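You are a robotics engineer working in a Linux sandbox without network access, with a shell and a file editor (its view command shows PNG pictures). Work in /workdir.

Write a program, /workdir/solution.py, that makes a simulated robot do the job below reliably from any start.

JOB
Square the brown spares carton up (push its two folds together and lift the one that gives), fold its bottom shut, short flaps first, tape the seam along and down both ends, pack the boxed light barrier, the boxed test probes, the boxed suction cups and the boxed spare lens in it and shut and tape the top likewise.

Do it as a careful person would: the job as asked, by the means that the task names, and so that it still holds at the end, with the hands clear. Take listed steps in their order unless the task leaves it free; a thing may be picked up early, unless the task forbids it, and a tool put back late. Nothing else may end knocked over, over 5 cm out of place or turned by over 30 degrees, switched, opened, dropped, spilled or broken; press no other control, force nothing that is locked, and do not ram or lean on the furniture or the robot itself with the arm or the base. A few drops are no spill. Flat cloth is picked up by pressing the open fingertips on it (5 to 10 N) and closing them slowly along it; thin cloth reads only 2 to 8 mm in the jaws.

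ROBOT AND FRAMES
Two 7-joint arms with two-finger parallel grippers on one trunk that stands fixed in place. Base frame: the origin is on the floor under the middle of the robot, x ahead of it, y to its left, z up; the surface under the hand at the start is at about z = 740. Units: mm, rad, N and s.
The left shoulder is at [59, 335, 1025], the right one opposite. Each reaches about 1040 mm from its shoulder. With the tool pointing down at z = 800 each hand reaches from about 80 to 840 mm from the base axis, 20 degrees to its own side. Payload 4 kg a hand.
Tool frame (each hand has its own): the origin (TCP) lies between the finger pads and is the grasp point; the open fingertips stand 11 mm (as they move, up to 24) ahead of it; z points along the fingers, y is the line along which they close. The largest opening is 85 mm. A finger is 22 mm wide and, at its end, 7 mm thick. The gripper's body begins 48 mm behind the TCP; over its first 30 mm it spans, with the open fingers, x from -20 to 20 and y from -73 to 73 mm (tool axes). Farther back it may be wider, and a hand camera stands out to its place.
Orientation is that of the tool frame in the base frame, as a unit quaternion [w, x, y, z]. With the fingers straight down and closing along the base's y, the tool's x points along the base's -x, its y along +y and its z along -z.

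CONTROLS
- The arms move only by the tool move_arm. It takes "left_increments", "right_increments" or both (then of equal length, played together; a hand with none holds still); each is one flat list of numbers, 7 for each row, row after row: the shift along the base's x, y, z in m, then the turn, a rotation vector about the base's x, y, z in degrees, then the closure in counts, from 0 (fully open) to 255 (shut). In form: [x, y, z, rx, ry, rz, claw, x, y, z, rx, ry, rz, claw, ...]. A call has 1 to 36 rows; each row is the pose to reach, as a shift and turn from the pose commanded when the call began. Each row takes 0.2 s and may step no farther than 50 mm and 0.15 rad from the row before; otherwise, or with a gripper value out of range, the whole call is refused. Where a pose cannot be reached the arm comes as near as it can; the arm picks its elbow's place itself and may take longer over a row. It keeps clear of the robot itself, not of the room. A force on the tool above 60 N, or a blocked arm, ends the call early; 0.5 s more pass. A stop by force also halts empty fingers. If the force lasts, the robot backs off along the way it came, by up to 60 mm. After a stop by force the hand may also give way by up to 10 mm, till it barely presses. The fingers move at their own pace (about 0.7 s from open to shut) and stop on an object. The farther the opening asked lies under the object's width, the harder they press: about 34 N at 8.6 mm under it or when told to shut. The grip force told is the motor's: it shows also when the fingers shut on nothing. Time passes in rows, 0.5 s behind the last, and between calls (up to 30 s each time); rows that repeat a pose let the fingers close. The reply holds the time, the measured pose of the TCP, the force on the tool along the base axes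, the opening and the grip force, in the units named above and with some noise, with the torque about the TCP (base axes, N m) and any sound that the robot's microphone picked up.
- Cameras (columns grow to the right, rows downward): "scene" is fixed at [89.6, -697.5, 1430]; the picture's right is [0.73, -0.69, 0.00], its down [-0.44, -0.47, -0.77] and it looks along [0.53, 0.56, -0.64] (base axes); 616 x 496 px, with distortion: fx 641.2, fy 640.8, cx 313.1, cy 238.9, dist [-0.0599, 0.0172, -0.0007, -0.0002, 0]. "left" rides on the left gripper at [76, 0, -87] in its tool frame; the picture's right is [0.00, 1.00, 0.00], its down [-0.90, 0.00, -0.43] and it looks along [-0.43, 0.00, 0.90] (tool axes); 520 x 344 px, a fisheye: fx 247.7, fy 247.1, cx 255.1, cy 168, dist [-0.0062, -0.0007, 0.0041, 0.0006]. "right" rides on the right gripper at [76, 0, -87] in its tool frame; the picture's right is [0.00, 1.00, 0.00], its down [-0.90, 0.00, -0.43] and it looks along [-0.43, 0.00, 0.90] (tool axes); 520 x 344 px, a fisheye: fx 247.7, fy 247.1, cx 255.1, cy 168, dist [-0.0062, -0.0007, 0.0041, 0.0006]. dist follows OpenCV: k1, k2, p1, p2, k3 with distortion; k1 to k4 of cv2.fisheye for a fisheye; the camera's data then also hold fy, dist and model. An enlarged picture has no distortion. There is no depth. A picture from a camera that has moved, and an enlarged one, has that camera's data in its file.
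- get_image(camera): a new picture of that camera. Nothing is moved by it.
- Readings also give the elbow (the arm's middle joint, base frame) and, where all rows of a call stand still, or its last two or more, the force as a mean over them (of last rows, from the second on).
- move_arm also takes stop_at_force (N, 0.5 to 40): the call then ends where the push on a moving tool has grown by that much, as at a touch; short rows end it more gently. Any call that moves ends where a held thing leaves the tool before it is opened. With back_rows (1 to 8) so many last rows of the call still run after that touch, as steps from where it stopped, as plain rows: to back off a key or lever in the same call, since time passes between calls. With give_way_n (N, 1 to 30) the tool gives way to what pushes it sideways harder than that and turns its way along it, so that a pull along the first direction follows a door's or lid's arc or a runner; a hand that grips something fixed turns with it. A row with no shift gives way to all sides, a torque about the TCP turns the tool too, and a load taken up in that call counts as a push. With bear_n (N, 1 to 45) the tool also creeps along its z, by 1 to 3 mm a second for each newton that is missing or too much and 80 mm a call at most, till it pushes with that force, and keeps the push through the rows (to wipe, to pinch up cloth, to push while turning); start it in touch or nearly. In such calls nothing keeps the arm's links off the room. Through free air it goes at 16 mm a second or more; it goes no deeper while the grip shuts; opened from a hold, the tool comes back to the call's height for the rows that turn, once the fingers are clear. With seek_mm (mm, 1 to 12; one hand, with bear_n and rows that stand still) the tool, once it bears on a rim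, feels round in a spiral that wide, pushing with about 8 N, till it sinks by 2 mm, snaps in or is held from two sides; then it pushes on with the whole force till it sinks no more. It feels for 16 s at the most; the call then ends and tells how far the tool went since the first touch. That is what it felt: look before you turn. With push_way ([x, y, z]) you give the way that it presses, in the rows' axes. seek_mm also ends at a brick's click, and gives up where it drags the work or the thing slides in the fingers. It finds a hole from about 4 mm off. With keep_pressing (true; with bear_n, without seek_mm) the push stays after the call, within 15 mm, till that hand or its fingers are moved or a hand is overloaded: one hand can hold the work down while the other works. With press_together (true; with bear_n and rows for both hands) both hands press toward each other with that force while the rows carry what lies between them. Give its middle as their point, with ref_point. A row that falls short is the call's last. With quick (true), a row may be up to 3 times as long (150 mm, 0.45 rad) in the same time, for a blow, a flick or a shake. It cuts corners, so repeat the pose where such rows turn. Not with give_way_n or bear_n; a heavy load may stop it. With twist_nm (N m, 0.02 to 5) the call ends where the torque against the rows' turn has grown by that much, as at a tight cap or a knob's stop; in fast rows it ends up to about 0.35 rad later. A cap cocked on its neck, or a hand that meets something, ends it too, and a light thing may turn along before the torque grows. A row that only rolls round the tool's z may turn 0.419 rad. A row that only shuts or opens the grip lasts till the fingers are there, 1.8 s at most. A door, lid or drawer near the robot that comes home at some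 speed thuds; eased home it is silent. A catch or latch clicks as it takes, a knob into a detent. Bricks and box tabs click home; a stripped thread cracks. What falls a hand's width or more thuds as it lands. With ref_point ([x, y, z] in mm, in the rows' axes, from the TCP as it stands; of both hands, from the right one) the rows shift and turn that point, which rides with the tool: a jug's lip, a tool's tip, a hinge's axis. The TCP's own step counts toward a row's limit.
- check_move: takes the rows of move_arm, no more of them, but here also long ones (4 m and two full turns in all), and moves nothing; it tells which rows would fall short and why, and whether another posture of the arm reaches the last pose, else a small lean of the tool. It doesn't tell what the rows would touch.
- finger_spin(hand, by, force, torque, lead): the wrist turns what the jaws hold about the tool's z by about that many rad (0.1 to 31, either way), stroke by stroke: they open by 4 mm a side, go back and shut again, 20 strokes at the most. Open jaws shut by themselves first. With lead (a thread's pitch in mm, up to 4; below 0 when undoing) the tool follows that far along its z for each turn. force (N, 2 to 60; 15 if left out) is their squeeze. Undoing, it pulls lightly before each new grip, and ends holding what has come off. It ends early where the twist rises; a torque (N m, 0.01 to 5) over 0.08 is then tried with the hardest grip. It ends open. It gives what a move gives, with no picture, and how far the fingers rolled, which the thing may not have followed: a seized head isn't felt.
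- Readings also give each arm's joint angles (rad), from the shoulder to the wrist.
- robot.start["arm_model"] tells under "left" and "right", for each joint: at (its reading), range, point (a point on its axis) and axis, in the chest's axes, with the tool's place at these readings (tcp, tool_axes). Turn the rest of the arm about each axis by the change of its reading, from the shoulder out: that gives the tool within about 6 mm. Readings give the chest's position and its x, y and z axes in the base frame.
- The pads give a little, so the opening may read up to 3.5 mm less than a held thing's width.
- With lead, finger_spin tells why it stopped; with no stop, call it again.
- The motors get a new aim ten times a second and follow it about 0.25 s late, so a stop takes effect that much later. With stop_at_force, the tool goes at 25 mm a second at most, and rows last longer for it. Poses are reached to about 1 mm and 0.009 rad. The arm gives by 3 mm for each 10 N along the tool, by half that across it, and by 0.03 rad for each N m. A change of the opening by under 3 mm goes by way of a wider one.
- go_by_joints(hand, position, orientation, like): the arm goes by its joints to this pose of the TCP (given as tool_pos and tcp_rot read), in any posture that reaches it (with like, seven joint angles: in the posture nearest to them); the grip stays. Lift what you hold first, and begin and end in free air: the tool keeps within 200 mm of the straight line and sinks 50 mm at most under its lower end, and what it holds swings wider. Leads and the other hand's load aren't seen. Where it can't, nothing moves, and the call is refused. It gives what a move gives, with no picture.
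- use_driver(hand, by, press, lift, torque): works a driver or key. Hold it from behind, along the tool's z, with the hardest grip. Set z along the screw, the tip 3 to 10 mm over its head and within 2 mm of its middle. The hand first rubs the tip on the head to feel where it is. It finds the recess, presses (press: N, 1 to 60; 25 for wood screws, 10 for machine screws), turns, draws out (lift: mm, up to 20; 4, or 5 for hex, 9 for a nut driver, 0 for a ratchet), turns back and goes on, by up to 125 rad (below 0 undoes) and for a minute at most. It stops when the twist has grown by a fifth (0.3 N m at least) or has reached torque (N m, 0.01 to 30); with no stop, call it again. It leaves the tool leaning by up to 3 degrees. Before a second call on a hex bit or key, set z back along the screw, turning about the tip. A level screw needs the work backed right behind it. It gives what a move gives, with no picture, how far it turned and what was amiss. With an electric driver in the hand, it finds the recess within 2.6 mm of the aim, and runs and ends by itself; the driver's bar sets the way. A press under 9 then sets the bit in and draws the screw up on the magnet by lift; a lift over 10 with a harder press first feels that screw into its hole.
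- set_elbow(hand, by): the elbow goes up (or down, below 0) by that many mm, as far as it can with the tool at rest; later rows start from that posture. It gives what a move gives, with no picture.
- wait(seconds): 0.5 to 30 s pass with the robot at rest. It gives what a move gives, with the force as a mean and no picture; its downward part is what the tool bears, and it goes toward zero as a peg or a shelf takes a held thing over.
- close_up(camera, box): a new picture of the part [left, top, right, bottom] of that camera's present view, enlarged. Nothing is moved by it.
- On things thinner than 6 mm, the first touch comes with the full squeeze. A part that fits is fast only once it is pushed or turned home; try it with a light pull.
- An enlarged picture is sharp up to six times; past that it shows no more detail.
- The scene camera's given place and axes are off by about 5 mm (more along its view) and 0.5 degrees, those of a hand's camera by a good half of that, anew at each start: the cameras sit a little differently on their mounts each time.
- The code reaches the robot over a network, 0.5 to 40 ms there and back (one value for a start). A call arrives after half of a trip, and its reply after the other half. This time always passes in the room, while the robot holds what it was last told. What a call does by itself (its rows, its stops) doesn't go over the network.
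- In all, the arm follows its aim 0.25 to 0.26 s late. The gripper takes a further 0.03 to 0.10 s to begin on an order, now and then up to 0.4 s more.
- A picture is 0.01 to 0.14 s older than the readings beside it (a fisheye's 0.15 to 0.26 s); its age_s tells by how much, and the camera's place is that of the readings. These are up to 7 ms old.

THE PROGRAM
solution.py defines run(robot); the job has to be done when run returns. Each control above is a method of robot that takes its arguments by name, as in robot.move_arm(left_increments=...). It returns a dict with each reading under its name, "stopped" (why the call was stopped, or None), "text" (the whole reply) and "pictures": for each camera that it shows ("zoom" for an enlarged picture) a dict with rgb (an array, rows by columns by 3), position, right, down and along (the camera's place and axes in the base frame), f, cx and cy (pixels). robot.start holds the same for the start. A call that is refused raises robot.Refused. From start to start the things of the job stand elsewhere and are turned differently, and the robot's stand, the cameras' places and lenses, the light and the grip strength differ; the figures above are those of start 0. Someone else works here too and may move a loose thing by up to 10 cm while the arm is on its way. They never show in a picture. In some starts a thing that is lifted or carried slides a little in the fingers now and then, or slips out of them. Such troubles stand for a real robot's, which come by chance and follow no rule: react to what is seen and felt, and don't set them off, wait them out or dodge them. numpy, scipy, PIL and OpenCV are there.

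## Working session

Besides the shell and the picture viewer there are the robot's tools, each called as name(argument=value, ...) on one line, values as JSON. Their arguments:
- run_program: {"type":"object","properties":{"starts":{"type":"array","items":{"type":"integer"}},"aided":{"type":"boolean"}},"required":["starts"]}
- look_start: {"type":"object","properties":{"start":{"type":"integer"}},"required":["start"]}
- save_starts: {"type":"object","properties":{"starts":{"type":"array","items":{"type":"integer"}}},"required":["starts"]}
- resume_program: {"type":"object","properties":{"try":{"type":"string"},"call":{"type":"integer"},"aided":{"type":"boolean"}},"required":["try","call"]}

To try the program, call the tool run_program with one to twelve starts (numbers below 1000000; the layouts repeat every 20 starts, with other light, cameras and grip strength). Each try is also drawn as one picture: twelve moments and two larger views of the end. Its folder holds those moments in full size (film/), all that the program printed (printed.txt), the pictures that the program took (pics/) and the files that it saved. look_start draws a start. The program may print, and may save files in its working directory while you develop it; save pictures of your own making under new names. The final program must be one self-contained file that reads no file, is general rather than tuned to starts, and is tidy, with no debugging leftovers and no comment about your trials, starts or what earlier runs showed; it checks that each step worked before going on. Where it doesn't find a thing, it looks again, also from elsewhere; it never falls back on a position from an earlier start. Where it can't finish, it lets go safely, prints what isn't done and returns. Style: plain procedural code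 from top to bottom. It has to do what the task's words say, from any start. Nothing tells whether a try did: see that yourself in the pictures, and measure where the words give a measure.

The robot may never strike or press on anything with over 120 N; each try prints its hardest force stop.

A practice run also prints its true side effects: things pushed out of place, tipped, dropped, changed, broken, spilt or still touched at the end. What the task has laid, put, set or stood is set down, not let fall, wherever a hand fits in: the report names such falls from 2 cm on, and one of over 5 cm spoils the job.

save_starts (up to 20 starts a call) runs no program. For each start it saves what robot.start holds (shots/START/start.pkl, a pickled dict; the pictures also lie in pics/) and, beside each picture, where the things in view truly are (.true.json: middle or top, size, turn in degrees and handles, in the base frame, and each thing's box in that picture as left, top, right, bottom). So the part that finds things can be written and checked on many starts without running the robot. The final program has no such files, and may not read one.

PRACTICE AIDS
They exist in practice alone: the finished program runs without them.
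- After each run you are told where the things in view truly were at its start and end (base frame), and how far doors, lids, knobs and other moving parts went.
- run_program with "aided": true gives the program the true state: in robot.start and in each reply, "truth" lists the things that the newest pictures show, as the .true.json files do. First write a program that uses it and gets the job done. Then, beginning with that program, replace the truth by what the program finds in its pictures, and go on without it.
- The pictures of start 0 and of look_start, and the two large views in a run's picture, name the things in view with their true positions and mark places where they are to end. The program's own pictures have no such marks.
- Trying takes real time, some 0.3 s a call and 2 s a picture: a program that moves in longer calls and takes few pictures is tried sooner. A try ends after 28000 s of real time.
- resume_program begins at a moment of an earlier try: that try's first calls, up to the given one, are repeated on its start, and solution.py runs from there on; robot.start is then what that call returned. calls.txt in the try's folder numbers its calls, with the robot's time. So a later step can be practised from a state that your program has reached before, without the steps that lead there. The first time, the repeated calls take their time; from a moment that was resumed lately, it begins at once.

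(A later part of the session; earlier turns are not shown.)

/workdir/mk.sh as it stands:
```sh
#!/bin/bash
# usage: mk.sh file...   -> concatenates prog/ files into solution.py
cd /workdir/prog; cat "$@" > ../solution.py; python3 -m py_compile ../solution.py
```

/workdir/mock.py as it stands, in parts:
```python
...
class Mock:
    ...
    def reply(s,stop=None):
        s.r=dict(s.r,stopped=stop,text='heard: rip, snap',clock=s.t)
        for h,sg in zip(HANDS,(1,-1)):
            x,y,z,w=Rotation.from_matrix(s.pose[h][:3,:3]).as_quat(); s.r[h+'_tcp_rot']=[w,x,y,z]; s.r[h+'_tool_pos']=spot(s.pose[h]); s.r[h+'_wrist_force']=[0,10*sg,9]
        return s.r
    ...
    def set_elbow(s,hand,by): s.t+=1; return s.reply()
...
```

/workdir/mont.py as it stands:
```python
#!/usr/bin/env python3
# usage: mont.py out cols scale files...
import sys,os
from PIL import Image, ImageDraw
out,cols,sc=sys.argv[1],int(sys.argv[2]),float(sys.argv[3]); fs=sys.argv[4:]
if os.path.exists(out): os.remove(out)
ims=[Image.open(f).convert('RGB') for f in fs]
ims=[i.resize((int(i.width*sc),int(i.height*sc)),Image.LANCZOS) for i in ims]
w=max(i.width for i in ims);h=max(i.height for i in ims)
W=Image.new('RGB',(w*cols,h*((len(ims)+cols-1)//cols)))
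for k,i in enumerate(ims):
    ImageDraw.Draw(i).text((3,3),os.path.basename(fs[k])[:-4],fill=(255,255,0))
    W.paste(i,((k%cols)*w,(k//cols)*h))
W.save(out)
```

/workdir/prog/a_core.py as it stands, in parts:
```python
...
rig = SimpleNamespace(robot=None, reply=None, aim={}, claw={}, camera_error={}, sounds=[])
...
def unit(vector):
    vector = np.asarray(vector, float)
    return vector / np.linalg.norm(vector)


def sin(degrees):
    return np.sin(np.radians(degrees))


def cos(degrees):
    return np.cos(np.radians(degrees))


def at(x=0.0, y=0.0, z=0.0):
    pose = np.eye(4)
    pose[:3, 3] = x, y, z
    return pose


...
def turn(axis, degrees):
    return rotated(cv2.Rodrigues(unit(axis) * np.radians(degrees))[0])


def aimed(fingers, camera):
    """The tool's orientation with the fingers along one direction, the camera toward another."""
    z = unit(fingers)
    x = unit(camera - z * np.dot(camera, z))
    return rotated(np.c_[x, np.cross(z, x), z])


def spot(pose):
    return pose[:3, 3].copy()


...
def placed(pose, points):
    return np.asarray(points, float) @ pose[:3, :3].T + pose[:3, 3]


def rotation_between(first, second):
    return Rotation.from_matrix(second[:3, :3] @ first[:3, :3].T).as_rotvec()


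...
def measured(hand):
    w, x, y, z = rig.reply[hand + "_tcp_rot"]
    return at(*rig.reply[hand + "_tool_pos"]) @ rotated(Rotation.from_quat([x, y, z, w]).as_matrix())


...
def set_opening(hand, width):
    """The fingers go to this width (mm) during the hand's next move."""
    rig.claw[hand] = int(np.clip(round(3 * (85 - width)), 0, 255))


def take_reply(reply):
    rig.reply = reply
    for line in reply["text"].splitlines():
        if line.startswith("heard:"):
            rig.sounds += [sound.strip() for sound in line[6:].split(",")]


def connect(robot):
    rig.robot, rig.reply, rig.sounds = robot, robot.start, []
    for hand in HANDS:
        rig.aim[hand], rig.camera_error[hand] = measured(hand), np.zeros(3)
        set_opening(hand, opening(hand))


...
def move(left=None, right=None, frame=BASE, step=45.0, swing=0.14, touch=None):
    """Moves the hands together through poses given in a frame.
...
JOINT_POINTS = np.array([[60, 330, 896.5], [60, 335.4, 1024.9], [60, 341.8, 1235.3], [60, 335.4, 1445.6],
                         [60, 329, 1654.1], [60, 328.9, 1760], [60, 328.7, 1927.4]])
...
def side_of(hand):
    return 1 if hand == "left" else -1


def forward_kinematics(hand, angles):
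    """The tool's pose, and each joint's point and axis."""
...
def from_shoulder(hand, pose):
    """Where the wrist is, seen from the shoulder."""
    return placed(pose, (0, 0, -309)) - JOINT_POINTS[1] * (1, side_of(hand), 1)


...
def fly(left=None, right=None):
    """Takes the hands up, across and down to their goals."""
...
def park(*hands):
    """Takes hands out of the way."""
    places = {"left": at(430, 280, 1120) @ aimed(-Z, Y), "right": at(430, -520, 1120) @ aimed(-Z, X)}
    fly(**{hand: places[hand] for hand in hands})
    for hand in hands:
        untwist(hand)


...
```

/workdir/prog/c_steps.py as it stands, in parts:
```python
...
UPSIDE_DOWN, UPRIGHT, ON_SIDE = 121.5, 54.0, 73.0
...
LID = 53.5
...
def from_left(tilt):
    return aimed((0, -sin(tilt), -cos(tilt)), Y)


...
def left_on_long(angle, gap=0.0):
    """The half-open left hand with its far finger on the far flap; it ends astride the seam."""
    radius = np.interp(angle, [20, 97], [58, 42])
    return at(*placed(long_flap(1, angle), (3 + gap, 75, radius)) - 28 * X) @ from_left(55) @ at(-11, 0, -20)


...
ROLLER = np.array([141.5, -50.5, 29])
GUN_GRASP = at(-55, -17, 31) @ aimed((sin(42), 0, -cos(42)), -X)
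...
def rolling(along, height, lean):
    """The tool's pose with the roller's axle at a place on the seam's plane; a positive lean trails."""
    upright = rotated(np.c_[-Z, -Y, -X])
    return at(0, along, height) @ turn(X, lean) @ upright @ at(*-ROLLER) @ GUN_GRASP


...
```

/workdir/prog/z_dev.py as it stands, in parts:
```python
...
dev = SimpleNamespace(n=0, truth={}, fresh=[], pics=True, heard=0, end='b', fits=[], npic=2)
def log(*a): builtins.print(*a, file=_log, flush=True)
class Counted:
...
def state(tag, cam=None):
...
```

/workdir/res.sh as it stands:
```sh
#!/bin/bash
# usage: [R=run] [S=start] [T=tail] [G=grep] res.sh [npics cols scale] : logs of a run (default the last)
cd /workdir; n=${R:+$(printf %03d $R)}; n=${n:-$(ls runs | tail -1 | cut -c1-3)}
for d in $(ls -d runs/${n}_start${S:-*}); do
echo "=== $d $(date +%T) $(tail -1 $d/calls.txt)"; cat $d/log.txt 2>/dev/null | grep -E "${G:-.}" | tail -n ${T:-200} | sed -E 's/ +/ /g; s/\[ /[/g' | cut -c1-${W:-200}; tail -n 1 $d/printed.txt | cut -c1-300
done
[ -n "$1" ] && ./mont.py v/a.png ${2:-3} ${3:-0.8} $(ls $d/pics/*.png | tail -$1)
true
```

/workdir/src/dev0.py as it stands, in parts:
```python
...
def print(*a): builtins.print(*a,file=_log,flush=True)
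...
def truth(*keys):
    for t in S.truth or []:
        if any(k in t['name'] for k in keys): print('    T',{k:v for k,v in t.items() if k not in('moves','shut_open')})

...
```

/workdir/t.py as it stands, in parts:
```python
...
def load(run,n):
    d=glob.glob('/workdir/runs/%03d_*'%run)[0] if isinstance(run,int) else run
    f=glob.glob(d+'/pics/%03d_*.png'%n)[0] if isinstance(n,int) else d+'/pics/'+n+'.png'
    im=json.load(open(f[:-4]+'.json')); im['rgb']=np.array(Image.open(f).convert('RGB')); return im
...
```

resume_program(try="041_start21", call=150, aided=true)

```text
start 21: the program ran to its end; ended at 214 s after 21 calls; force stops 0; side effects: sp carton right is still touched; sp carton left is still touched; picture: runs/042_start21/film.png
truly, at the start (base frame, mm): brown spares carton middle [406.0, -206.0, 742.0], turned -74.0 degrees; boxed light barrier middle [523.0, 174.0, 756.0], turned 17.0 degrees; brown spares carton inside top [363.0, -219.0, 813.0], turned -74.0 degrees; boxed test probes middle [375.0, -1.0, 753.0], turned 136.0 degrees; boxed suction cups middle [492.0, 66.0, 757.0], turned 0.0 degrees; boxed spare lens middle [488.0, -38.0, 760.0], turned -153.0 degrees; brown spares carton right wall middle [453.0, -370.0, 744.0], turned to 2.0 degrees (shut 90.0, open 0.0); brown spares carton back wall middle [444.0, -341.0, 751.0], turned to 178.0 degrees (shut 90.0, open 0.0); brown spares carton right top flap middle [532.0, -347.0, 744.0], turned to -0.0 degrees (shut 90.0, open 0.0); brown spares carton back top flap middle [527.0, -317.0, 751.0], turned to 0.0 degrees (shut 90.0, open 0.0); brown spares carton right bottom flap middle [373.0, -392.0, 744.0], turned to -0.0 degrees (shut 90.0, open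 0.0); red tape gun middle [489.0, -566.0, 769.0], turned 10.0 degrees; brown spares carton back bottom flap middle [361.0, -365.0, 751.0], turned to 0.0 degrees (shut 90.0, open 0.0); brown spares carton left wall middle [397.0, -177.0, 748.0], turned to 2.0 degrees (shut 90.0, open 0.0); brown spares carton left top flap middle [477.0, -155.0, 748.0], turned to 0.0 degrees (shut 90.0, open 0.0); cream tape roll middle [380.0, 260.0, 764.0], turned -90.0 degrees
truly, at the end (base frame, mm): brown spares carton middle [469.0, -191.0, 742.0], turned -89.0 degrees; boxed light barrier middle [523.0, 174.0, 756.0], turned 17.0 degrees; brown spares carton inside top [424.0, -191.0, 813.0], turned -89.0 degrees; boxed test probes middle [366.0, 36.0, 753.0], turned 133.0 degrees; boxed suction cups middle [564.0, 86.0, 757.0], turned 0.0 degrees; boxed spare lens middle [426.0, 120.0, 760.0], turned -154.0 degrees; brown spares carton left wall middle [468.0, -154.0, 774.0], turned to 24.2 degrees (shut 90.0, open 0.0); brown spares carton right wall middle [471.0, -355.0, 771.0], turned to 24.1 degrees (shut 90.0, open 0.0); brown spares carton left bottom flap middle [386.0, -155.0, 774.0], turned to 0.0 degrees (shut 90.0, open 0.0); brown spares carton back wall middle [471.0, -318.0, 803.0], turned to 155.9 degrees (shut 90.0, open 0.0); brown spares carton left top flap middle [551.0, -152.0, 774.0], turned to 0.0 degrees (shut 90.0, open 0.0); brown spares carton right top flap middle [554.0, -354.0, 771.0], turned to -0.0 degrees (shut 90.0, open 0.0); brown spares carton right bottom flap middle [389.0, -356.0, 771.0], turned to -0.0 degrees (shut 90.0, open 0.0); brown spares carton front bottom flap middle [382.0, -192.0, 742.0], turned to 0.1 degrees (shut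 90.0, open 0.0); brown spares carton back top flap middle [557.0, -317.0, 803.0], turned to 0.0 degrees (shut 90.0, open 0.0); red tape gun middle [489.0, -566.0, 769.0], turned 10.0 degrees
truly, parts that move: brown spares carton right wall turns from 90 (shut) to 0 (open) degrees: 2 at the start, 2 to 24.1 on the way, 24.1 at the end; brown spares carton back wall turns from 90 (shut) to 0 (open) degrees: 178 at the start, 155.9 to 178 on the way, 155.9 at the end; brown spares carton right top flap turns from 90 (shut) to 0 (open) degrees: -0 at the start, -0 to -0 on the way, -0 at the end; brown spares carton back top flap turns from 90 (shut) to 0 (open) degrees: 0 at the start, 0 to 0 on the way, 0 at the end; brown spares carton right bottom flap turns from 90 (shut) to 0 (open) degrees: -0 at the start, -0 to -0 on the way, -0 at the end; brown spares carton back bottom flap turns from 90 (shut) to 0 (open) degrees: 0 at the start, 0 to 0 on the way, 0 at the end; brown spares carton left wall turns from 90 (shut) to 0 (open) degrees: 2 at the start, 2 to 24.2 on the way, 24.2 at the end; brown spares carton left top flap turns from 90 (shut) to 0 (open) degrees: 0 at the start, 0 to 0 on the way, 0 at the end
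```

```bash
cd /workdir; ./res.sh 9 3 0.7
```

```text
=== runs/042_start21 06:22:32 171 213.8 s get_image
[[-0. 1. -0. -1.7]
 [1. 0. -0. 129.3]
 [-0. -0. -1. 22.8]
 [0. 0. 0. 1. ]] [[0. -1. 0. -1.8]
 [-1. -0. -0. -270.1]
 [0. -0. -1. 20.2]
 [0. 0. 0. 1. ]]
(2.4, 10) [0.5 109.4 22.3] [0.8 -251.8 24.2]
s t206 #3 [468, -192, 742] -89.0 0 F [-2.8 14.3 5.8] [2. -15.3 -0.4] w 56 55 
(2.4, 23) [1.8 108.6 22. ] [1.7 -251.4 25.9]
s t208 #7 [469, -192, 742] -89.0 0 lw=3 F [-6.8 33.4 13.1] [2.8 -33.7 0. ] w 56 55 
(6, 23) [2.2 108.8 22. ] [2.7 -250.3 35.6]
s t209 #11 [470, -192, 742] -89.0 0 lw=7 F [-6.2 31.6 11.8] [1.5 -33.6 1.9] w 56 55 
 stop: stopped in row 5 (left hand): the held thing left the tool; the commanded pose is now the measured one F [-1.1 2.1 1.7] [0.1 -2.4 0.2]
(12, 12) [1.9 110.9 22.2] [2.1 -248.1 47.6]
s t212 #16 [469, -191, 742] -89.0 0 lw=12 F [-0.9 16.7 5.5] [2.1 -18.9 0.3] w 55 55 
(25, 4) [0.8 112.4 22.5] [2.1 -239.2 75.9]
s t214 #20 [469, -191, 742] -89.0 0 lw=24 F [0. 8.8 2. ] [1.2 -10.3 0.7] w 55 55 
```

```bash
cd /workdir; ls runs/041_start34/film; ./mont.py v/a.png 2 1.0 $(ls runs/041_start34/film/* | tail -4); tail -32 runs/041_start34/calls.txt | tr '\n' ';'; grep -n "heard" /tmp/prog_old/*.py
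```

```text
00_0s.png
01_30s.png
02_56s.png
03_75s.png
04_98s.png
05_126s.png
06_161s.png
07_199s.png
08_251s.png
09_280s.png
10_331s.png
11_373s.png
188 302.9 s move_arm;189 304.4 s move_arm;190 305.6 s move_arm;191 308.9 s move_arm;192 310.1 s move_arm;193 311.2 s move_arm;194 312.8 s move_arm;195 315.2 s move_arm;196 316.4 s move_arm;197 317.6 s move_arm;198 318.6 s wait;199 318.7 s get_image;200 320.7 s move_arm;201 322.5 s move_arm;202 325.1 s set_elbow;203 326.9 s move_arm;204 328.0 s move_arm;205 331.4 s move_arm;206 331.5 s get_image;207 336.8 s move_arm;208 339.1 s move_arm;209 341.9 s move_arm;210 350.4 s move_arm;211 356.9 s move_arm;212 360.0 s move_arm;213 364.9 s move_arm;214 367.1 s set_elbow;215 369.9 s move_arm;216 371.9 s move_arm;217 372.6 s move_arm;218 373.3 s move_arm;219 373.4 s get_image;/tmp/prog_old/a_core.py:112:        if line.startswith("heard:"):
/tmp/prog_old/z_dev.py:4:dev = SimpleNamespace(n=0, truth=None, pics=True, box=None, heard=0)
/tmp/prog_old/z_dev.py:27:    snd = rig.sounds[dev.heard:]; dev.heard = len(rig.sounds)
```

View /workdir/v/a.png

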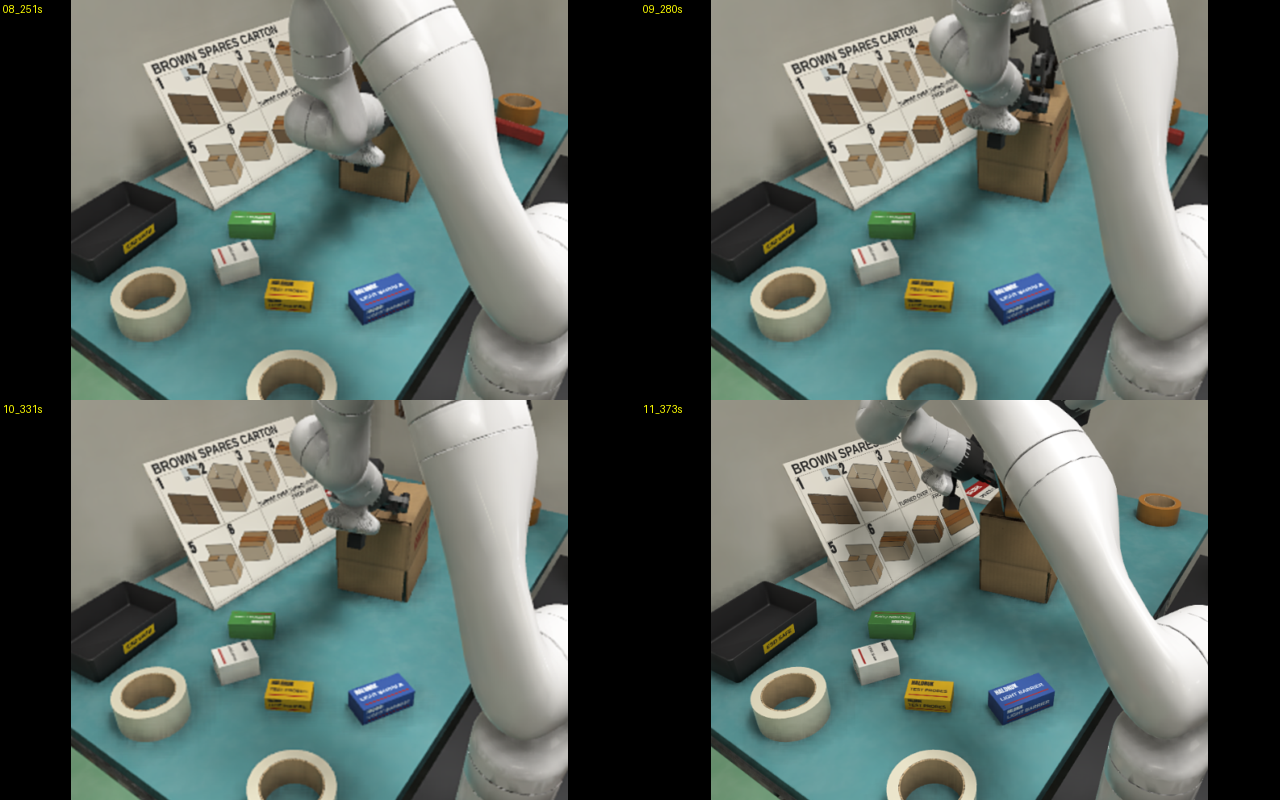

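```bash
cd /workdir; cat > prog/x1.py <<'E'
def gun_in(carton):
    t = dev.truth.get('red tape gun'); G = measured('right') @ np.linalg.inv(GUN_GRASP)
    log('  gun', {k: v for k, v in t.items() if k not in ('box', 'name')}, 'expected', spot(G), 'roller', placed(np.linalg.inv(carton) @ G, ROLLER))
def run(robot):
    dev.aided = True; connect(Counted(robot)); dev.tags = ('s',)
    set_opening('right', 0)
    carton = at(467, -162, 740) @ turn(Z, 13.7) @ at(z=UPSIDE_DOWN)
    state('s', 'right'); gun_in(carton)
    move(right=[rolling(-190, 90, 45), rolling(-135, 0, 45)], frame=carton)
    state('s', 'right'); gun_in(carton)
    move(right=rolling(-105, 0, 45), frame=carton, step=5)
    log(rig.reply['text'][-300:])
    state('s', 'right'); gun_in(carton)
    move(right=rolling(-108, 40, 45), frame=carton, step=5)
    log(rig.reply['text'][-300:])
    state('s', 'right'); gun_in(carton)
E
./mk.sh a_core.py b_vision.py c_steps.py z_dev.py x1.py
```

```text
(no output)
```

resume_program(try="041_start34", call=205, aided=true)

```text
start 34: the program crashed; ended at 332 s after 2 calls; force stops 0; side effects: none; picture: runs/043_start34/film.png
truly, at the start (base frame, mm): brown spares carton middle [397.0, -17.0, 742.0], turned -104.0 degrees; boxed light barrier middle [277.0, 192.0, 756.0], turned -119.0 degrees; brown spares carton inside top [354.0, -6.0, 813.0], turned -104.0 degrees; boxed test probes middle [397.0, 262.0, 753.0], turned -151.0 degrees; boxed suction cups middle [475.0, 162.0, 757.0], turned 31.0 degrees; boxed spare lens middle [513.0, 257.0, 760.0], turned 149.0 degrees; cream tape roll middle [550.0, 400.0, 764.0], turned -90.0 degrees; brown spares carton front top flap middle [480.0, -38.0, 742.0], turned to 0.0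 degrees (shut 90.0, open 0.0); brown spares carton left top flap middle [484.0, -8.0, 748.0], turned to 0.0 degrees (shut 90.0, open 0.0); leaflet middle [749.0, -64.0, 873.0], turned -93.0 degrees; brown spares carton back top flap middle [446.0, -174.0, 751.0], turned to 0.0 degrees (shut 90.0, open 0.0); brown spares carton left wall middle [404.0, 13.0, 748.0], turned to 2.0 degrees (shut 90.0, open 0.0); brown spares carton back wall middle [362.0, -152.0, 751.0], turned to 178.0 degrees (shut 90.0, open 0.0); cream tape roll middle [280.0, 410.0, 764.0], turned -90.0 degrees; brown spares carton left bottom flap middle [324.0, 33.0, 748.0], turned to 0.0 degrees (shut 90.0, open 0.0); brown spares carton front bottom flap middle [313.0, 5.0, 742.0], turned to 0.0 degrees (shut 90.0, open 0.0)
truly, at the end (base frame, mm): brown spares carton middle [475.0, -53.0, 742.0], turned -94.0 degrees; boxed light barrier middle [277.0, 192.0, 756.0], turned -119.0 degrees; brown spares carton inside top [430.0, -50.0, 813.0], turned -94.0 degrees; boxed test probes middle [397.0, 262.0, 753.0], turned -151.0 degrees; boxed suction cups middle [559.0, 160.0, 757.0], turned 31.0 degrees; boxed spare lens middle [513.0, 257.0, 760.0], turned 149.0 degrees; brown spares carton back wall middle [469.0, -145.0, 851.0], turned to 131.1 degrees (shut 90.0, open 0.0); brown spares carton back bottom flap middle [383.0, -139.0, 851.0], turned to 0.2 degrees (shut 90.0, open 0.0); brown spares carton back top flap middle [555.0, -150.0, 851.0], turned to 0.0 degrees (shut 90.0, open 0.0); brown spares carton left wall middle [478.0, 3.0, 798.0], turned to 48.9 degrees (shut 90.0, open 0.0); brown spares carton left bottom flap middle [396.0, 8.0, 798.0], turned to 0.0 degrees (shut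 90.0, open 0.0); brown spares carton right wall middle [465.0, -200.0, 795.0], turned to 48.9 degrees (shut 90.0, open 0.0); brown spares carton right bottom flap middle [383.0, -195.0, 795.0], turned to 0.0 degrees (shut 90.0, open 0.0); brown spares carton left top flap middle [560.0, -3.0, 798.0], turned to 0.0 degrees (shut 90.0, open 0.0); brown spares carton front bottom flap middle [389.0, -47.0, 742.0], turned to 0.2 degrees (shut 90.0, open 0.0); brown spares carton right top flap middle [548.0, -205.0, 795.0], turned to 0.1 degrees (shut 90.0, open 0.0)
truly, parts that move: brown spares carton front top flap turns from 90 (shut) to 0 (open) degrees: 0 at the start, 0 to 3.5 on the way, 1.2 at the end; brown spares carton left top flap turns from 90 (shut) to 0 (open) degrees: 0 at the start, 0 to 0 on the way, 0 at the end; brown spares carton back top flap turns from 90 (shut) to 0 (open) degrees: 0 at the start, 0 to 0 on the way, 0 at the end; brown spares carton left wall turns from 90 (shut) to 0 (open) degrees: 2 at the start, 2 to 110.2 on the way, 48.9 at the end; brown spares carton back wall turns from 90 (shut) to 0 (open) degrees: 178 at the start, 69.8 to 178 on the way, 131.1 at the end; brown spares carton left bottom flap turns from 90 (shut) to 0 (open) degrees: 0 at the start, 0 to 0 on the way, 0 at the end; brown spares carton front bottom flap turns from 90 (shut) to 0 (open) degrees: 0 at the start, 0 to 0.2 on the way, 0.2 at the end; brown spares carton back bottom flap turns from 90 (shut) to 0 (open) degrees: 0 at the start, 0 to 0.2 on the way, 0.2 at the end
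Traceback (most recent call last):
  File "solution.py", line 1358, in run
    state('s', 'right'); gun_in(carton)
                         ~~~~~~^^^^^^^^
  File "solution.py", line 1353, in gun_in
    log('  gun', {k: v for k, v in t.items() if k not in ('box', 'name')}, 'expected', spot(G), 'roller', placed(np.linalg.inv(carton) @ G, ROLLER))
                                   ^^^^^^^
AttributeError: 'NoneType' object has no attribute 'items'
```

```bash
cd /workdir; W=400 ./res.sh; ./mont.py v/a.png 2 1.0 $(ls runs/043*/pics/*right.png | tail -4)
```

```text
=== runs/043_start34 06:31:02 207 331.6 s get_image
s t332 #2 [475, -53, 742] -94.0 0 lw=49 F [-0.6 -0.5 -0.3] [-0.4 0. -0.2] w 55 0 
AttributeError: 'NoneType' object has no attribute 'items'
```

View /workdir/v/a.png

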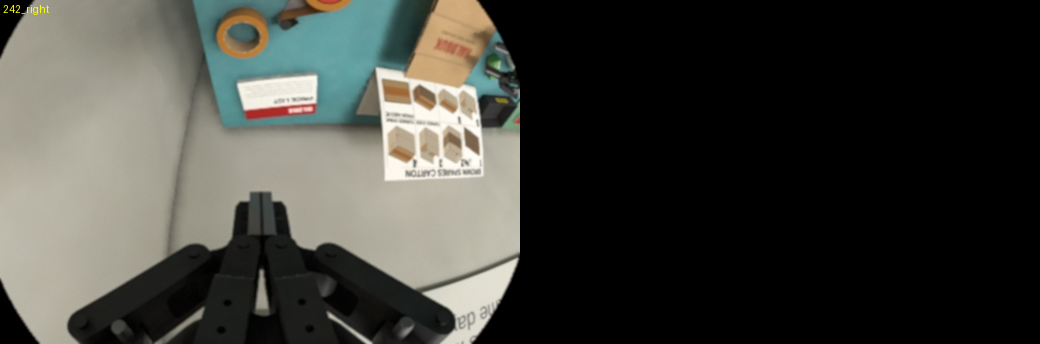

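```bash
cd /workdir; ls runs/041_start34/pics/*right.png | tail -6; ls runs/039_start24/pics/*right.png | tail -6; ./mont.py v/a.png 2 1.2 $(ls runs/041_start34/pics/*right.png | tail -4); grep -n "def tape" -A22 /tmp/prog_old/c_steps.py | head -40; grep -n "ROLLER =\|GUN_GRASP =" /tmp/prog_old/c_steps.py
```

```text
runs/041_start34/pics/180_right.png
runs/041_start34/pics/205_right.png
runs/041_start34/pics/210_right.png
runs/041_start34/pics/216_right.png
runs/041_start34/pics/232_right.png
runs/041_start34/pics/240_right.png
runs/039_start24/pics/048_right.png
runs/039_start24/pics/082_right.png
runs/039_start24/pics/086_right.png
runs/039_start24/pics/093_right.png
runs/039_start24/pics/107_right.png
runs/039_start24/pics/112_right.png
234:def tape(carton):
235-    """Runs one strip up the right end, along the seam and down the left end, and cuts it."""
236-    move(right=[rolling(-190, 90, 45), rolling(-135, 0, 45)], frame=carton)
237-    move(right=rolling(-105, 0, 45), frame=carton, step=5)
238-    state('wall', 'right')  #dev
239-    path = [rolling(-108, 50, 45)]
240-    for angle in sweep(0, 90, 7):
241-        radius = np.interp(angle, [0, 30, 90], [7, 12, 12])
242-        path.append(rolling(-103 - radius * cos(angle), LID + radius * sin(angle), 45 - angle * 2 / 3))
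243-    path += [rolling(-97, LID + 7, -15)]
244-    move(right=path + [rolling(15, LID + 7, -10)], frame=carton, step=[5] * len(path) + [9])
245-    state('middle', 'right')  #dev
246-
247-    hold = left_on_long(97)
248-    steady = at(40, -15, LID) @ turn(Z, -40) @ from_left(55) @ at(-11, 0, -20)
249-    waiting = at(150, 130, LID + 50) @ turn(Z, -40) @ from_left(55) @ at(-11, 0, -20)
250-    set_opening("left", 60)
251-    move([at(z=20) @ hold, at(40, 70, 40) @ hold, waiting], frame=carton, step=[8, 30, 45])
252-    state('left off')  #dev
253-    move(right=rolling(92, LID + 7, -30), frame=carton, step=9)
254-    state('end'); joints()  #dev
255-    raise_elbow('right')
256-    state('elbow'); joints()  #dev
204:ROLLER = np.array([141.5, -50.5, 0])
205:GUN_GRASP = at(-55, -17, 2) @ aimed((sin(42), 0, -cos(42)), -X)
```

View /workdir/v/a.png

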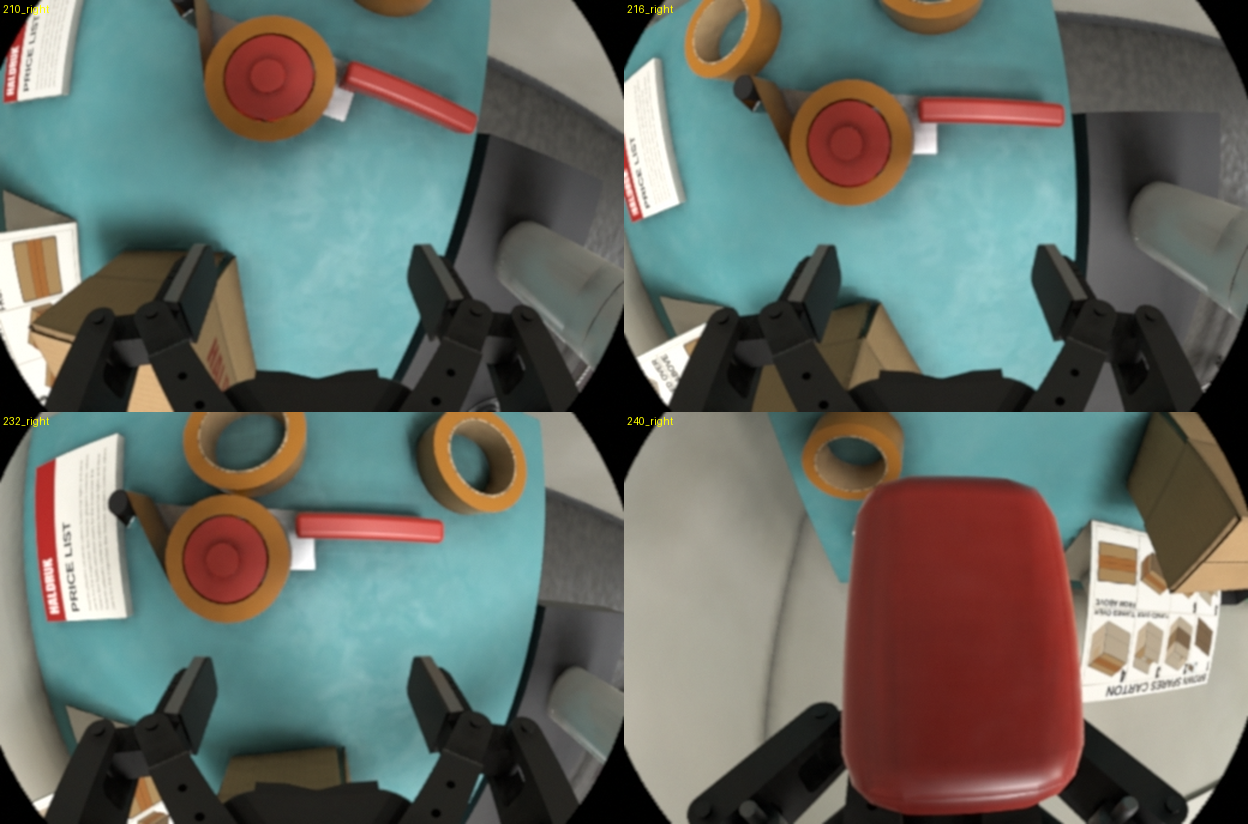

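```bash
cd /workdir; grep -E "stop|MARK" runs/039_start24/log.txt | cut -c1-150; cat > prog/x1.py <<'E'
def run(robot):
    dev.aided = True; connect(Counted(robot)); dev.tags = ('s',)
    set_opening('right', 0); set_opening('left', 55)
    state('s')
    t = dev.truth['brown spares carton']
    carton = at(*t['centre'][:2], 740) @ turn(Z, t['yaw'] + 90) @ at(70 + 1.5, 0, UPSIDE_DOWN)
    move(right=[rolling(-190, 90, 45), rolling(-135, 0, 30)], frame=carton)
    for lean, y in TESTS:
        move(right=[rolling(-125, 0, lean), rolling(y, 0, lean)], frame=carton, step=5)
        state('on %d %d' % (lean, y)); log('   M', rig.reply['right_moment'], 'lean err', np.degrees(rotation_between(rig.aim['right'], measured('right'))))
        move(right=rolling(y - 1, 35, lean), frame=carton, step=5)
        state('up')
        if rig.sounds: break
        move(right=rolling(-125, 35, lean), frame=carton, step=5)
    state('s', 'right')
TESTS = [(28, -105), (34, -105), (38, -105), (42, -105), (45, -105), (50, -105), (55, -105)]
E
./mk.sh a_core.py b_vision.py c_steps.py z_dev.py x1.py
```

```text
   stop: stopped in row 1 (right hand): the force on the tool changed by as much as was asked; the commanded pose now lies on the row's line, as far a
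   stop: stopped in row 9 (right hand): the held thing left the tool; the commanded pose is now the measured one F [ 0.4 -0.1 -0.2] [ 0.3 -0.5  1.3]
MARK lying call 18
MARK standing call 40
MARK held call 60
MARK gun call 68
MARK steady call 86
   stop: stopped in row 7 (right hand): the force on the tool changed by as much as was asked; the commanded pose now lies on the row's line, as far a
MARK taped call 102
```

resume_program(try="039_start24", call=68, aided=true)

```text
start 24: the program ran to its end; ended at 184 s after 25 calls; force stops 0; side effects: none; picture: runs/044_start24/film.png
truly, at the start (base frame, mm): brown spares carton middle [453.0, -171.0, 742.0], turned -79.0 degrees; boxed light barrier middle [315.0, 10.0, 756.0], turned -53.0 degrees; brown spares carton inside top [409.0, -180.0, 813.0], turned -79.0 degrees; boxed test probes middle [457.0, 158.0, 753.0], turned 103.0 degrees; boxed suction cups middle [507.0, 38.0, 757.0], turned -11.0 degrees; boxed spare lens middle [637.0, 83.0, 760.0], turned -53.0 degrees; brown spares carton back wall middle [479.0, -308.0, 751.0], turned to 178.0 degrees (shut 90.0, open 0.0); brown spares carton back top flap middle [564.0, -292.0, 751.0], turned to 0.0 degrees (shut 90.0, open 0.0); brown spares carton right wall middle [485.0, -338.0, 744.0], turned to 2.0 degrees (shut 90.0, open 0.0); brown spares carton back bottom flap middle [394.0, -325.0, 751.0], turned to 0.0 degrees (shut 90.0, open 0.0); brown spares carton right top flap middle [566.0, -322.0, 744.0], turned to -0.0 degrees (shut 90.0, open 0.0); brown spares carton left wall middle [447.0, -141.0, 748.0], turned to 2.0 degrees (shut 90.0, open 0.0); brown spares carton right bottom flap middle [404.0, -354.0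, 744.0], turned to -0.0 degrees (shut 90.0, open 0.0); brown spares carton front top flap middle [537.0, -155.0, 742.0], turned to 0.0 degrees (shut 90.0, open 0.0); brown spares carton left top flap middle [528.0, -126.0, 748.0], turned to 0.0 degrees (shut 90.0, open 0.0); brown spares carton front bottom flap middle [368.0, -187.0, 742.0], turned to 0.0 degrees (shut 90.0, open 0.0)
truly, at the end (base frame, mm): brown spares carton middle [454.0, -159.0, 742.0], turned -80.0 degrees; boxed light barrier middle [315.0, 10.0, 756.0], turned -53.0 degrees; brown spares carton inside top [410.0, -166.0, 813.0], turned -80.0 degrees; boxed test probes middle [457.0, 158.0, 753.0], turned 103.0 degrees; boxed suction cups middle [507.0, 38.0, 757.0], turned -11.0 degrees; boxed spare lens middle [637.0, 83.0, 760.0], turned -53.0 degrees; brown spares carton left wall middle [442.0, -92.0, 806.0], turned to 61.1 degrees (shut 90.0, open 0.0); brown spares carton left bottom flap middle [361.0, -106.0, 806.0], turned to 0.0 degrees (shut 90.0, open 0.0); brown spares carton back wall middle [465.0, -225.0, 868.0], turned to 118.9 degrees (shut 90.0, open 0.0); brown spares carton back bottom flap middle [380.0, -240.0, 868.0], turned to 0.0 degrees (shut 90.0, open 0.0); brown spares carton left top flap middle [524.0, -78.0, 806.0], turned to 0.0 degrees (shut 90.0, open 0.0); brown spares carton back top flap middle [550.0, -211.0, 868.0], turned to 0.0 degrees (shut 90.0, open 0.0); brown spares carton front bottom flap middle [369.0, -173.0, 742.0], turned to 0.1 degrees (shut 90.0, open 0.0); brown spares carton front top flap middle [539.0, -144.0, 743.0], turned to 1.2 degrees (shut 90.0, open 0.0); brown spares carton right wall middle [476.0, -292.0, 804.0],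 turned to 61.1 degrees (shut 90.0, open 0.0); brown spares carton right bottom flap middle [395.0, -306.0, 804.0], turned to -0.0 degrees (shut 90.0, open 0.0)
truly, parts that move: brown spares carton back wall turns from 90 (shut) to 0 (open) degrees: 178 at the start, 81.9 to 178 on the way, 118.9 at the end; brown spares carton back top flap turns from 90 (shut) to 0 (open) degrees: 0 at the start, 0 to 0 on the way, 0 at the end; brown spares carton right wall turns from 90 (shut) to 0 (open) degrees: 2 at the start, 2 to 98.1 on the way, 61.1 at the end; brown spares carton back bottom flap turns from 90 (shut) to 0 (open) degrees: 0 at the start, 0 to 0 on the way, 0 at the end; brown spares carton right top flap turns from 90 (shut) to 0 (open) degrees: -0 at the start, -0 to -0 on the way, -0 at the end; brown spares carton left wall turns from 90 (shut) to 0 (open) degrees: 2 at the start, 2 to 98.1 on the way, 61.1 at the end; brown spares carton right bottom flap turns from 90 (shut) to 0 (open) degrees: -0 at the start, -0 to -0 on the way, -0 at the end; brown spares carton front top flap turns from 90 (shut) to 0 (open) degrees: 0 at the start, 0 to 1.3 on the way, 1.2 at the end
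```

```bash
cd /workdir; W=400 ./res.sh
```

```text
=== runs/044_start24 06:36:25 93 184.1 s get_image
s t131 #1 [454, -159, 742] -80.0 0 lw=61 F [-1. 1. 0.] [1.2 -0.5 -0.3] w 55 0 
on 28 -105 t138 #3 F [-0.4 -0.5 0.1] [-0.3 0.1 -0.3] w 55 0 
 M [0.02, -0.01, -0.01] lean err [0.2 0.2 0.2]
up t140 #4 F [-0.9 0.5 0. ] [1.1 0.3 0. ] w 55 0 
on 34 -105 t145 #6 F [0.6 1. 0.1] [-0.5 0.1 0. ] w 55 0 
 M [0.02, -0.02, -0.01] lean err [-0.4 0.1 -0.1]
up t147 #7 F [0.1 0.2 0.6] [-0.6 0.4 -0.8] w 55 0 
on 38 -105 t152 #9 F [0. -0.4 0.6] [-0.6 -0.5 0.1] w 55 0 
 M [0.04, -0.01, 0.0] lean err [-0.2 0.5 -0.1]
up t154 #10 F [-0.7 0.2 -0.5] [1. 0.3 -0.2] w 55 0 
on 42 -105 t158 #12 F [-0.3 0.2 -1.1] [-0.1 -0.8 0.5] w 55 0 
 M [-0.01, -0.03, 0.0] lean err [-0.3 0.3 -0. ]
up t161 #13 F [0.2 -0.5 0.4] [-0.2 0.2 -0.1] w 55 0 
on 45 -105 t165 #15 F [-0.6 0.4 -0.4] [-0.1 -0.4 -0.1] w 55 0 
 M [-0.04, -0.04, 0.0] lean err [0.1 0.3 0.2]
up t167 #16 F [0.5 -0.3 -0.2] [-0.3 0.7 0.4] w 55 0 
on 50 -105 t173 #18 F [0. 0.6 0.7] [-0.8 -0.1 -0.7] w 55 0 
 M [0.0, -0.03, 0.0] lean err [-0.1 0.3 0.2]
up t176 #19 F [0.9 0.2 -0.1] [-0.1 -0.3 0.4] w 55 0 
on 55 -105 t180 #21 F [0.6 -0.3 -0.2] [0. -0.4 0.9] w 55 0 
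 M [0.0, -0.02, 0.02] lean err [-0.4 0.1 0.3]
up t183 #22 F [0.2 0.5 1.2] [-0.6 0. 0.5] w 55 0 
s t184 #25 [454, -159, 742] -80.0 0 lw=61 F [-0.3 0.7 0.5] [-1.1 -0.4 0.5] w 55 0 
```

```bash
cd /workdir; for s in 44 64; do grep -vE "^ +q" runs/039_start$s/log.txt | sed -E 's/ +/ /g; s/ [lrbf][tbw]=[-0-9.]+//g' | cut -c1-200 | tail -14; done; grep -E "^ +q" runs/039_start44/log.txt | tail -4; grep -h "meet the other" runs/*/log.txt | cut -c50-200 | sort | uniq -c | head
```

```text
wall t134 #72 [397, -222, 862] -75.0 90 F [-2.2 2.9 18. ] [ 1.4 -7.1 -3.9] w 56 22 
middle t150 #77 [397, -223, 861] -75.0 90 F [-1.4 0.3 16.4] [-0.2 -2.1 5.2] w 56 22 {'rip': 5}
left off t154 #79 [396, -223, 861] -75.0 90 F [0.5 0. 0.4] [-0.7 -1.4 5.1] w 60 22 
end t159 #81 [394, -224, 861] -75.0 90 F [ 0.4 -0.5 -0.6] [ 0.1 -1.1 2.7] w 60 22 {'rip': 3}
elbow t163 #83 [394, -224, 861] -75.0 90 F [ 0.2 0.1 -0.9] [-0.9 -0.1 1.9] w 60 22 
steady t166 #86 [394, -224, 861] -75.0 90 F [-0.4 2.1 11.6] [-0.6 -0.6 2.9] w 60 22 
MARK steady call 86
last wall t175 #90 [395, -225, 861] -74.0 90 F [-0.2 -0.4 11.8] [-0.2 3.5 -3.9] w 60 22 {'rip': 2}
cut -40 t177 #92 [395, -225, 861] -74.0 90 F [-0.9 0.8 12.1] [ 0. 2.8 -3.2] w 60 22 {'snap': 1}
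off t179 #95 [395, -225, 861] -74.0 90 F [-0.5 0.4 11.5] [ 0.1 0.6 -4.3] w 60 22 
free t183 #97 [393, -222, 861] -74.0 90 F [ 0.3 -0.2 -0.4] [ 0.2 0.1 -4.4] w 67 22 
 stop: stopped in row 7 (right hand): the force on the tool changed by as much as was asked; the commanded pose now lies on the row's line, as far along as the tool got F [-0.6 -0.2 -0.1] [-1.3 -0.1 -
gun back t195 #102 [393, -222, 861] -74.0 90 F [0. 0.6 0.2] [ 0.3 -0.6 0. ] w 67 52 
MARK taped call 102
wall t137 #73 [395, -261, 861] -70.0 90 F [-1.5 4.1 14.5] [ 3. -8.2 -3.7] w 56 22 
 stop: stopped in row 5 (left hand): the held thing left the tool; the commanded pose is now the measured one F [-0.1 0.6 4.5] [ 0. -0.3 -0.3]
middle t156 #79 [377, -260, 861] -80.0 90 F [-1. 1.9 5.9] [ 0.3 -0.8 -2.6] w 54 22 {'rip': 2, 'snap': 1}
left off t159 #81 [375, -264, 861] -83.0 90 F [-0.7 0.6 0.6] [-0.9 -1.1 0.5] w 60 22 
end t163 #83 [380, -259, 861] -84.0 90 F [-0.1 0. 0.2] [ 0.2 -0.7 -4.2] w 60 22 
elbow t167 #85 [380, -259, 861] -84.0 90 F [ 0. -0.5 0. ] [-0.2 0.1 -5.1] w 60 22 
steady t170 #88 [371, -273, 861] -83.0 90 F [-1.6 1.6 6. ] [-0.3 -1.2 -4.5] w 61 22 
MARK steady call 88
last wall t180 #92 [371, -273, 861] -83.0 90 F [-0.3 0.5 5.7] [-0.3 0.5 -3.5] w 61 22 
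cut -40 t182 #94 [371, -273, 861] -83.0 90 F [-0.8 -0.4 5.6] [ 0. -1.1 -4.6] w 61 22 
off t184 #97 [371, -273, 861] -83.0 90 F [-1.1 0.6 6.2] [-0.1 -1. -4.6] w 61 22 
free t188 #99 [363, -272, 861] -82.0 90 F [ 0.8 0.1 -0.1] [ 0.2 0.7 -4.9] w 66 22 
gun back t202 #104 [363, -272, 861] -82.0 90 F [1.2 0.4 0.2] [-0.5 -0.2 0.1] w 66 52 
MARK taped call 104
   q  [ 0.4  0.6 -0.2  2.1 -2.   0.6 -0.5] [-1.   0.2  0.2  2.  -0.9  1.  -1.2]
   q  [ 0.2  1.  -0.   1.  -0.9  1.5 -1.2] [-0.9 -0.7 -1.4  1.9 -0.   0.7 -0.2]
   q  [ 0.2  1.  -0.   1.  -0.9  1.5 -1.2] [-1.5 -0.2 -2.6  1.9  1.   1.  -1.1]
   q  [ 0.   0.8 -0.   0.9 -0.9  1.8 -1.3] [-1.4 -0.1 -2.5  1.7  0.8  1.1 -1. ]
      1 ar as the arm can: row 1 (row 1: the arm would meet the other arm; short by 5.0 mm and 0.0 rad) F [-0.1  2.3 10.9] [ 1.4 -0.4  5.1]
      1 ar as the arm can: row 1 (row 1: the arm would meet the other arm; short by 5.0 mm and 0.0 rad) F [-0.3  1.8 11. ] [1.4 0.1 5.1]
      1 ar as the arm can: row 7 (row 7: the arm would meet the other arm; short by 4.0 mm and 0.017 rad) F [-1.2  1.4 11.4] [ 1.2 -1.5  3.8]
      1 s the arm can: row 1 (row 1: the arm would meet the other arm; short by 5.0 mm and 0.0 rad) [ 0.4  1.  -0.   1.1 -1.   1.3 -1.1] [-1.4 -0.4 -2.5  1.7  
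      1 s the arm can: row 2 (row 2: the arm would meet the other arm; short by 6.0 mm and 0.0 rad)
```

```bash
cd /workdir; cat > /tmp/arm.py <<'E'
exec(open('/workdir/u.py').read()); exec(open('/workdir/prog/c_steps.py').read())
def segd(a,b,c,d):
    s=np.linspace(0,1,25)[:,None]; P=a+s*(b-a); Q=c+s*(d-c); return np.linalg.norm(P[:,None]-Q[None],axis=2).min()
def links_q(h,q):
    T,P,A=forward_kinematics(h,q); return [P[1],P[3],P[5],placed(T,(0,0,-60))]
def links(h,T,sw):
    S=JOINT_POINTS[1]*(1,side_of(h),1); w=from_shoulder(h,T); d=np.linalg.norm(w); n=w/d; a=(d*d+421**2-314**2)/(2*d); r=np.sqrt(max(421**2-a*a,0))
    up=unit(Z-n*n[2]); out=np.cross(up,n)*side_of(h)
    return [S,S+a*n+r*(up*cos(sw)+out*sin(sw)),S+w,placed(T,(0,0,-60))]
def table(L,R): return np.array([[segd(L[i],L[i+1],R[j],R[j+1]) for j in range(3)] for i in range(3)])
def bend(L): return np.degrees(np.arccos(unit(L[2]-L[1])@unit(L[3]-L[2])))
if __name__=='__main__':
    L=links_q('left',[0.4,1.0,0,1.1,-1.0,1.3,-1.1]); R=links_q('right',[-1.4,-0.4,-2.5,1.7,0.8,1.1,-1.0]); print(np.array(L),np.array(R),table(L,R),sep='\n')
    for c in ((467,-162,13.7),(466,-204,15),(450,-147,10),(450,-190,10)):
      for mid in (121.5,54):
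        K=at(*c[:2],740+mid)@turn(Z,c[2]); steady=K@at(40,-15,LID)@turn(Z,-40)@from_left(55)@at(-11,0,-20)
        o=[]
        for sw in (0,20,40,60):
            L=links('left',steady,sw)
            o.append(min(table(L,links('right',K@rolling(*p),0)).min() for p in ((103,LID+8,-35),(110,LID+6,-43),(108,LID,-52),(107,0,-52),(115,0,-30))))
        print(c,mid,np.array(o),'reach',np.linalg.norm(from_shoulder('left',steady)).round(),[round(bend(links('left',steady,s))) for s in (0,40)])
E
python3 /tmp/arm.py
```

```text
[[  62.1  335.  1024.9]
 [ 388.2  197.1 1252.2]
 [ 635.7   85.5 1093.6]
 [ 549.6  -97.9  947.9]]
[[  54.7 -330.9 1024.9]
 [  14.9 -168.  1410.9]
 [ 156.6   77.5 1274.7]
 [ 351.3   24.5 1128. ]]
[[535.  228.1 186.5]
 [544.3 261.6 193.8]
 [552.4 508.1 265.9]]
(467, -162, 13.7) 121.5 [103.1 134.4 157.1 174. ] reach 632.0 [75, 61]
(467, -162, 13.7) 54 [105.5 132.7 148.1 158.8] reach 626.0 [71, 56]
(466, -204, 15) 121.5 [136.4 172.7 195.5 212. ] reach 643.0 [73, 59]
(466, -204, 15) 54 [142.1 171.4 189.4 200.3] reach 638.0 [69, 54]
(450, -147, 10) 121.5 [ 74.1 101.9 124.9 143.2] reach 628.0 [78, 63]
(450, -147, 10) 54 [ 73.7  98.5 113.9 124.9] reach 622.0 [74, 59]
(450, -190, 10) 121.5 [ 99.5 130.6 153.3 170.9] reach 647.0 [77, 64]
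(450, -190, 10) 54 [101.9 129.6 145.9 157.3] reach 641.0 [73, 59]
```

```bash
cd /workdir; cat > /tmp/a.py <<'E'
exec(open('/tmp/arm.py').read().split("if __name__")[0])
K=at(467,-162,861.5)@turn(Z,13.7); steady=K@at(40,-15,LID)@turn(Z,-40)@from_left(55)@at(-11,0,-20)
L=links('left',steady,0); print(np.array(L))
for p in ((103,LID+8,-35),(110,LID+8,-43),(108,LID,-52),(107,0,-52),(115,0,-30)):
    T=K@rolling(*p); R=links('right',T,0); print(p,np.array(R).ravel(),table(L,R)[:2,1:].ravel(),'cam',placed(T,(80,0,-100)),bend(R))
E
python3 /tmp/a.py; python3 - <<'E'
import json,glob
for f in sorted(glob.glob('/workdir/runs/041_start34/pics/*.json'))[-2:]: print(f, {k:v for k,v in json.load(open(f)).items() if k in('position',)})
E
ls runs/041_start34
```

```text
[[  60.   335.4 1024.9]
 [ 375.5  186.8 1260.8]
 [ 626.    68.8 1112.7]
 [ 535.7 -114.   969.9]]
(103, 61.5, -35) [  60.  -335.4 1024.9   98.6 -188.2 1417.4  169.3   81.3 1272.5  371.7   32.2 1136.1] [203.9 164.4 232.  162.8] cam [ 383.1   85.9 1206.7] 74.51872626484318
(110, 61.5, -43) [  60.  -335.4 1024.9  101.2 -135.5 1393.1  156.6  133.4 1240.8  363.3   66.8 1118.9] [163.5 130.4 226.2 155.7] cam [ 372.5  129.6 1182. ] 81.08826678155403
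(108, 53.5, -52) [  60.  -335.4 1024.9  102.3  -83.6 1359.6  146.   176.8 1189.7  356.9   93.  1087.1] [120.2 103.1 240.5 169.9] cam [ 363.9  164.7 1140.2] 86.44080887973071
(107, 0, -52) [  60.  -335.4 1024.9  106.5  -59.9 1339.8  146.2  175.8 1136.2  357.1   92.1 1033.6] [108.4 106.7 257.5 211. ] cam [ 364.2  163.7 1086.7] 82.99159557009334
(115, 0, -30) [  60.  -335.4 1024.9  104.3 -180.4 1413.8  173.8   62.6 1227.5  373.3   25.5 1083.2] [203.4 183.8 239.2 193. ] cam [ 386.3   73.  1157.9] 66.05264135634074
/workdir/runs/041_start34/pics/240_right.json {'position': [336.1, -528.8, 1036.7]}
/workdir/runs/041_start34/pics/255_scene.json {'position': [32.7, 712.8, 1315.8]}
calls.txt
film
film.png
fits.pkl
log.txt
map.png
pics
printed.txt
solution.py
```

```bash
cd /workdir; cat > prog/x1.py <<'E'
def swivel(h):
    S=JOINT_POINTS[1]*(1,side_of(h),1); n=unit(from_shoulder(h,measured(h))); e=np.array(rig.reply[h+'_elbow'])-S; up=unit(Z-n*n[2]); out=np.cross(up,n)*side_of(h)
    return round(np.degrees(np.arctan2(e@out,e@up)))
def el(h,by):
    take_reply(rig.robot.set_elbow(hand=h,by=by)); log(h,by,'t%.1f'%rig.reply['clock'],swivel(h),rig.reply[h+'_elbow'],np.array(rig.reply[h+'_joint angles']),rig.reply['text'][:100].replace('\n',' '))
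    if "out of reach" in rig.reply["text"]: rig.aim[h]=measured(h)
def run(robot):
    dev.aided = False; connect(Counted(robot))
    K=at(450,-150,920)@turn(Z,10)
    waiting = at(100, 130, LID + 50) @ turn(Z, -40) @ from_left(55) @ at(-11, 0, -20)
    steady = at(40, -15, LID) @ turn(Z, -40) @ from_left(55) @ at(-11, 0, -20)
    park('right'); log(swivel('left'), swivel('right'))
    fly(K@left_on_long(97)); log(swivel('left')); el('left',400); el('left',-60); el('left',-60); el('left',400); 
    move(K@waiting); log(swivel('left')); el('left',-100); move(K@steady); log(swivel('left')); el('left',400); el('left',-120)
    park('left'); log(swivel('left')); el('left',400); el('left',-80); el('right',400); el('right',-80)
    for c in (X,Y,-Y):
        fly(at(430,100,1050)@aimed(-Z,c)); log(swivel('left')); 
E
./mk.sh a_core.py b_vision.py c_steps.py z_dev.py x1.py
```

```text
(no output)
```

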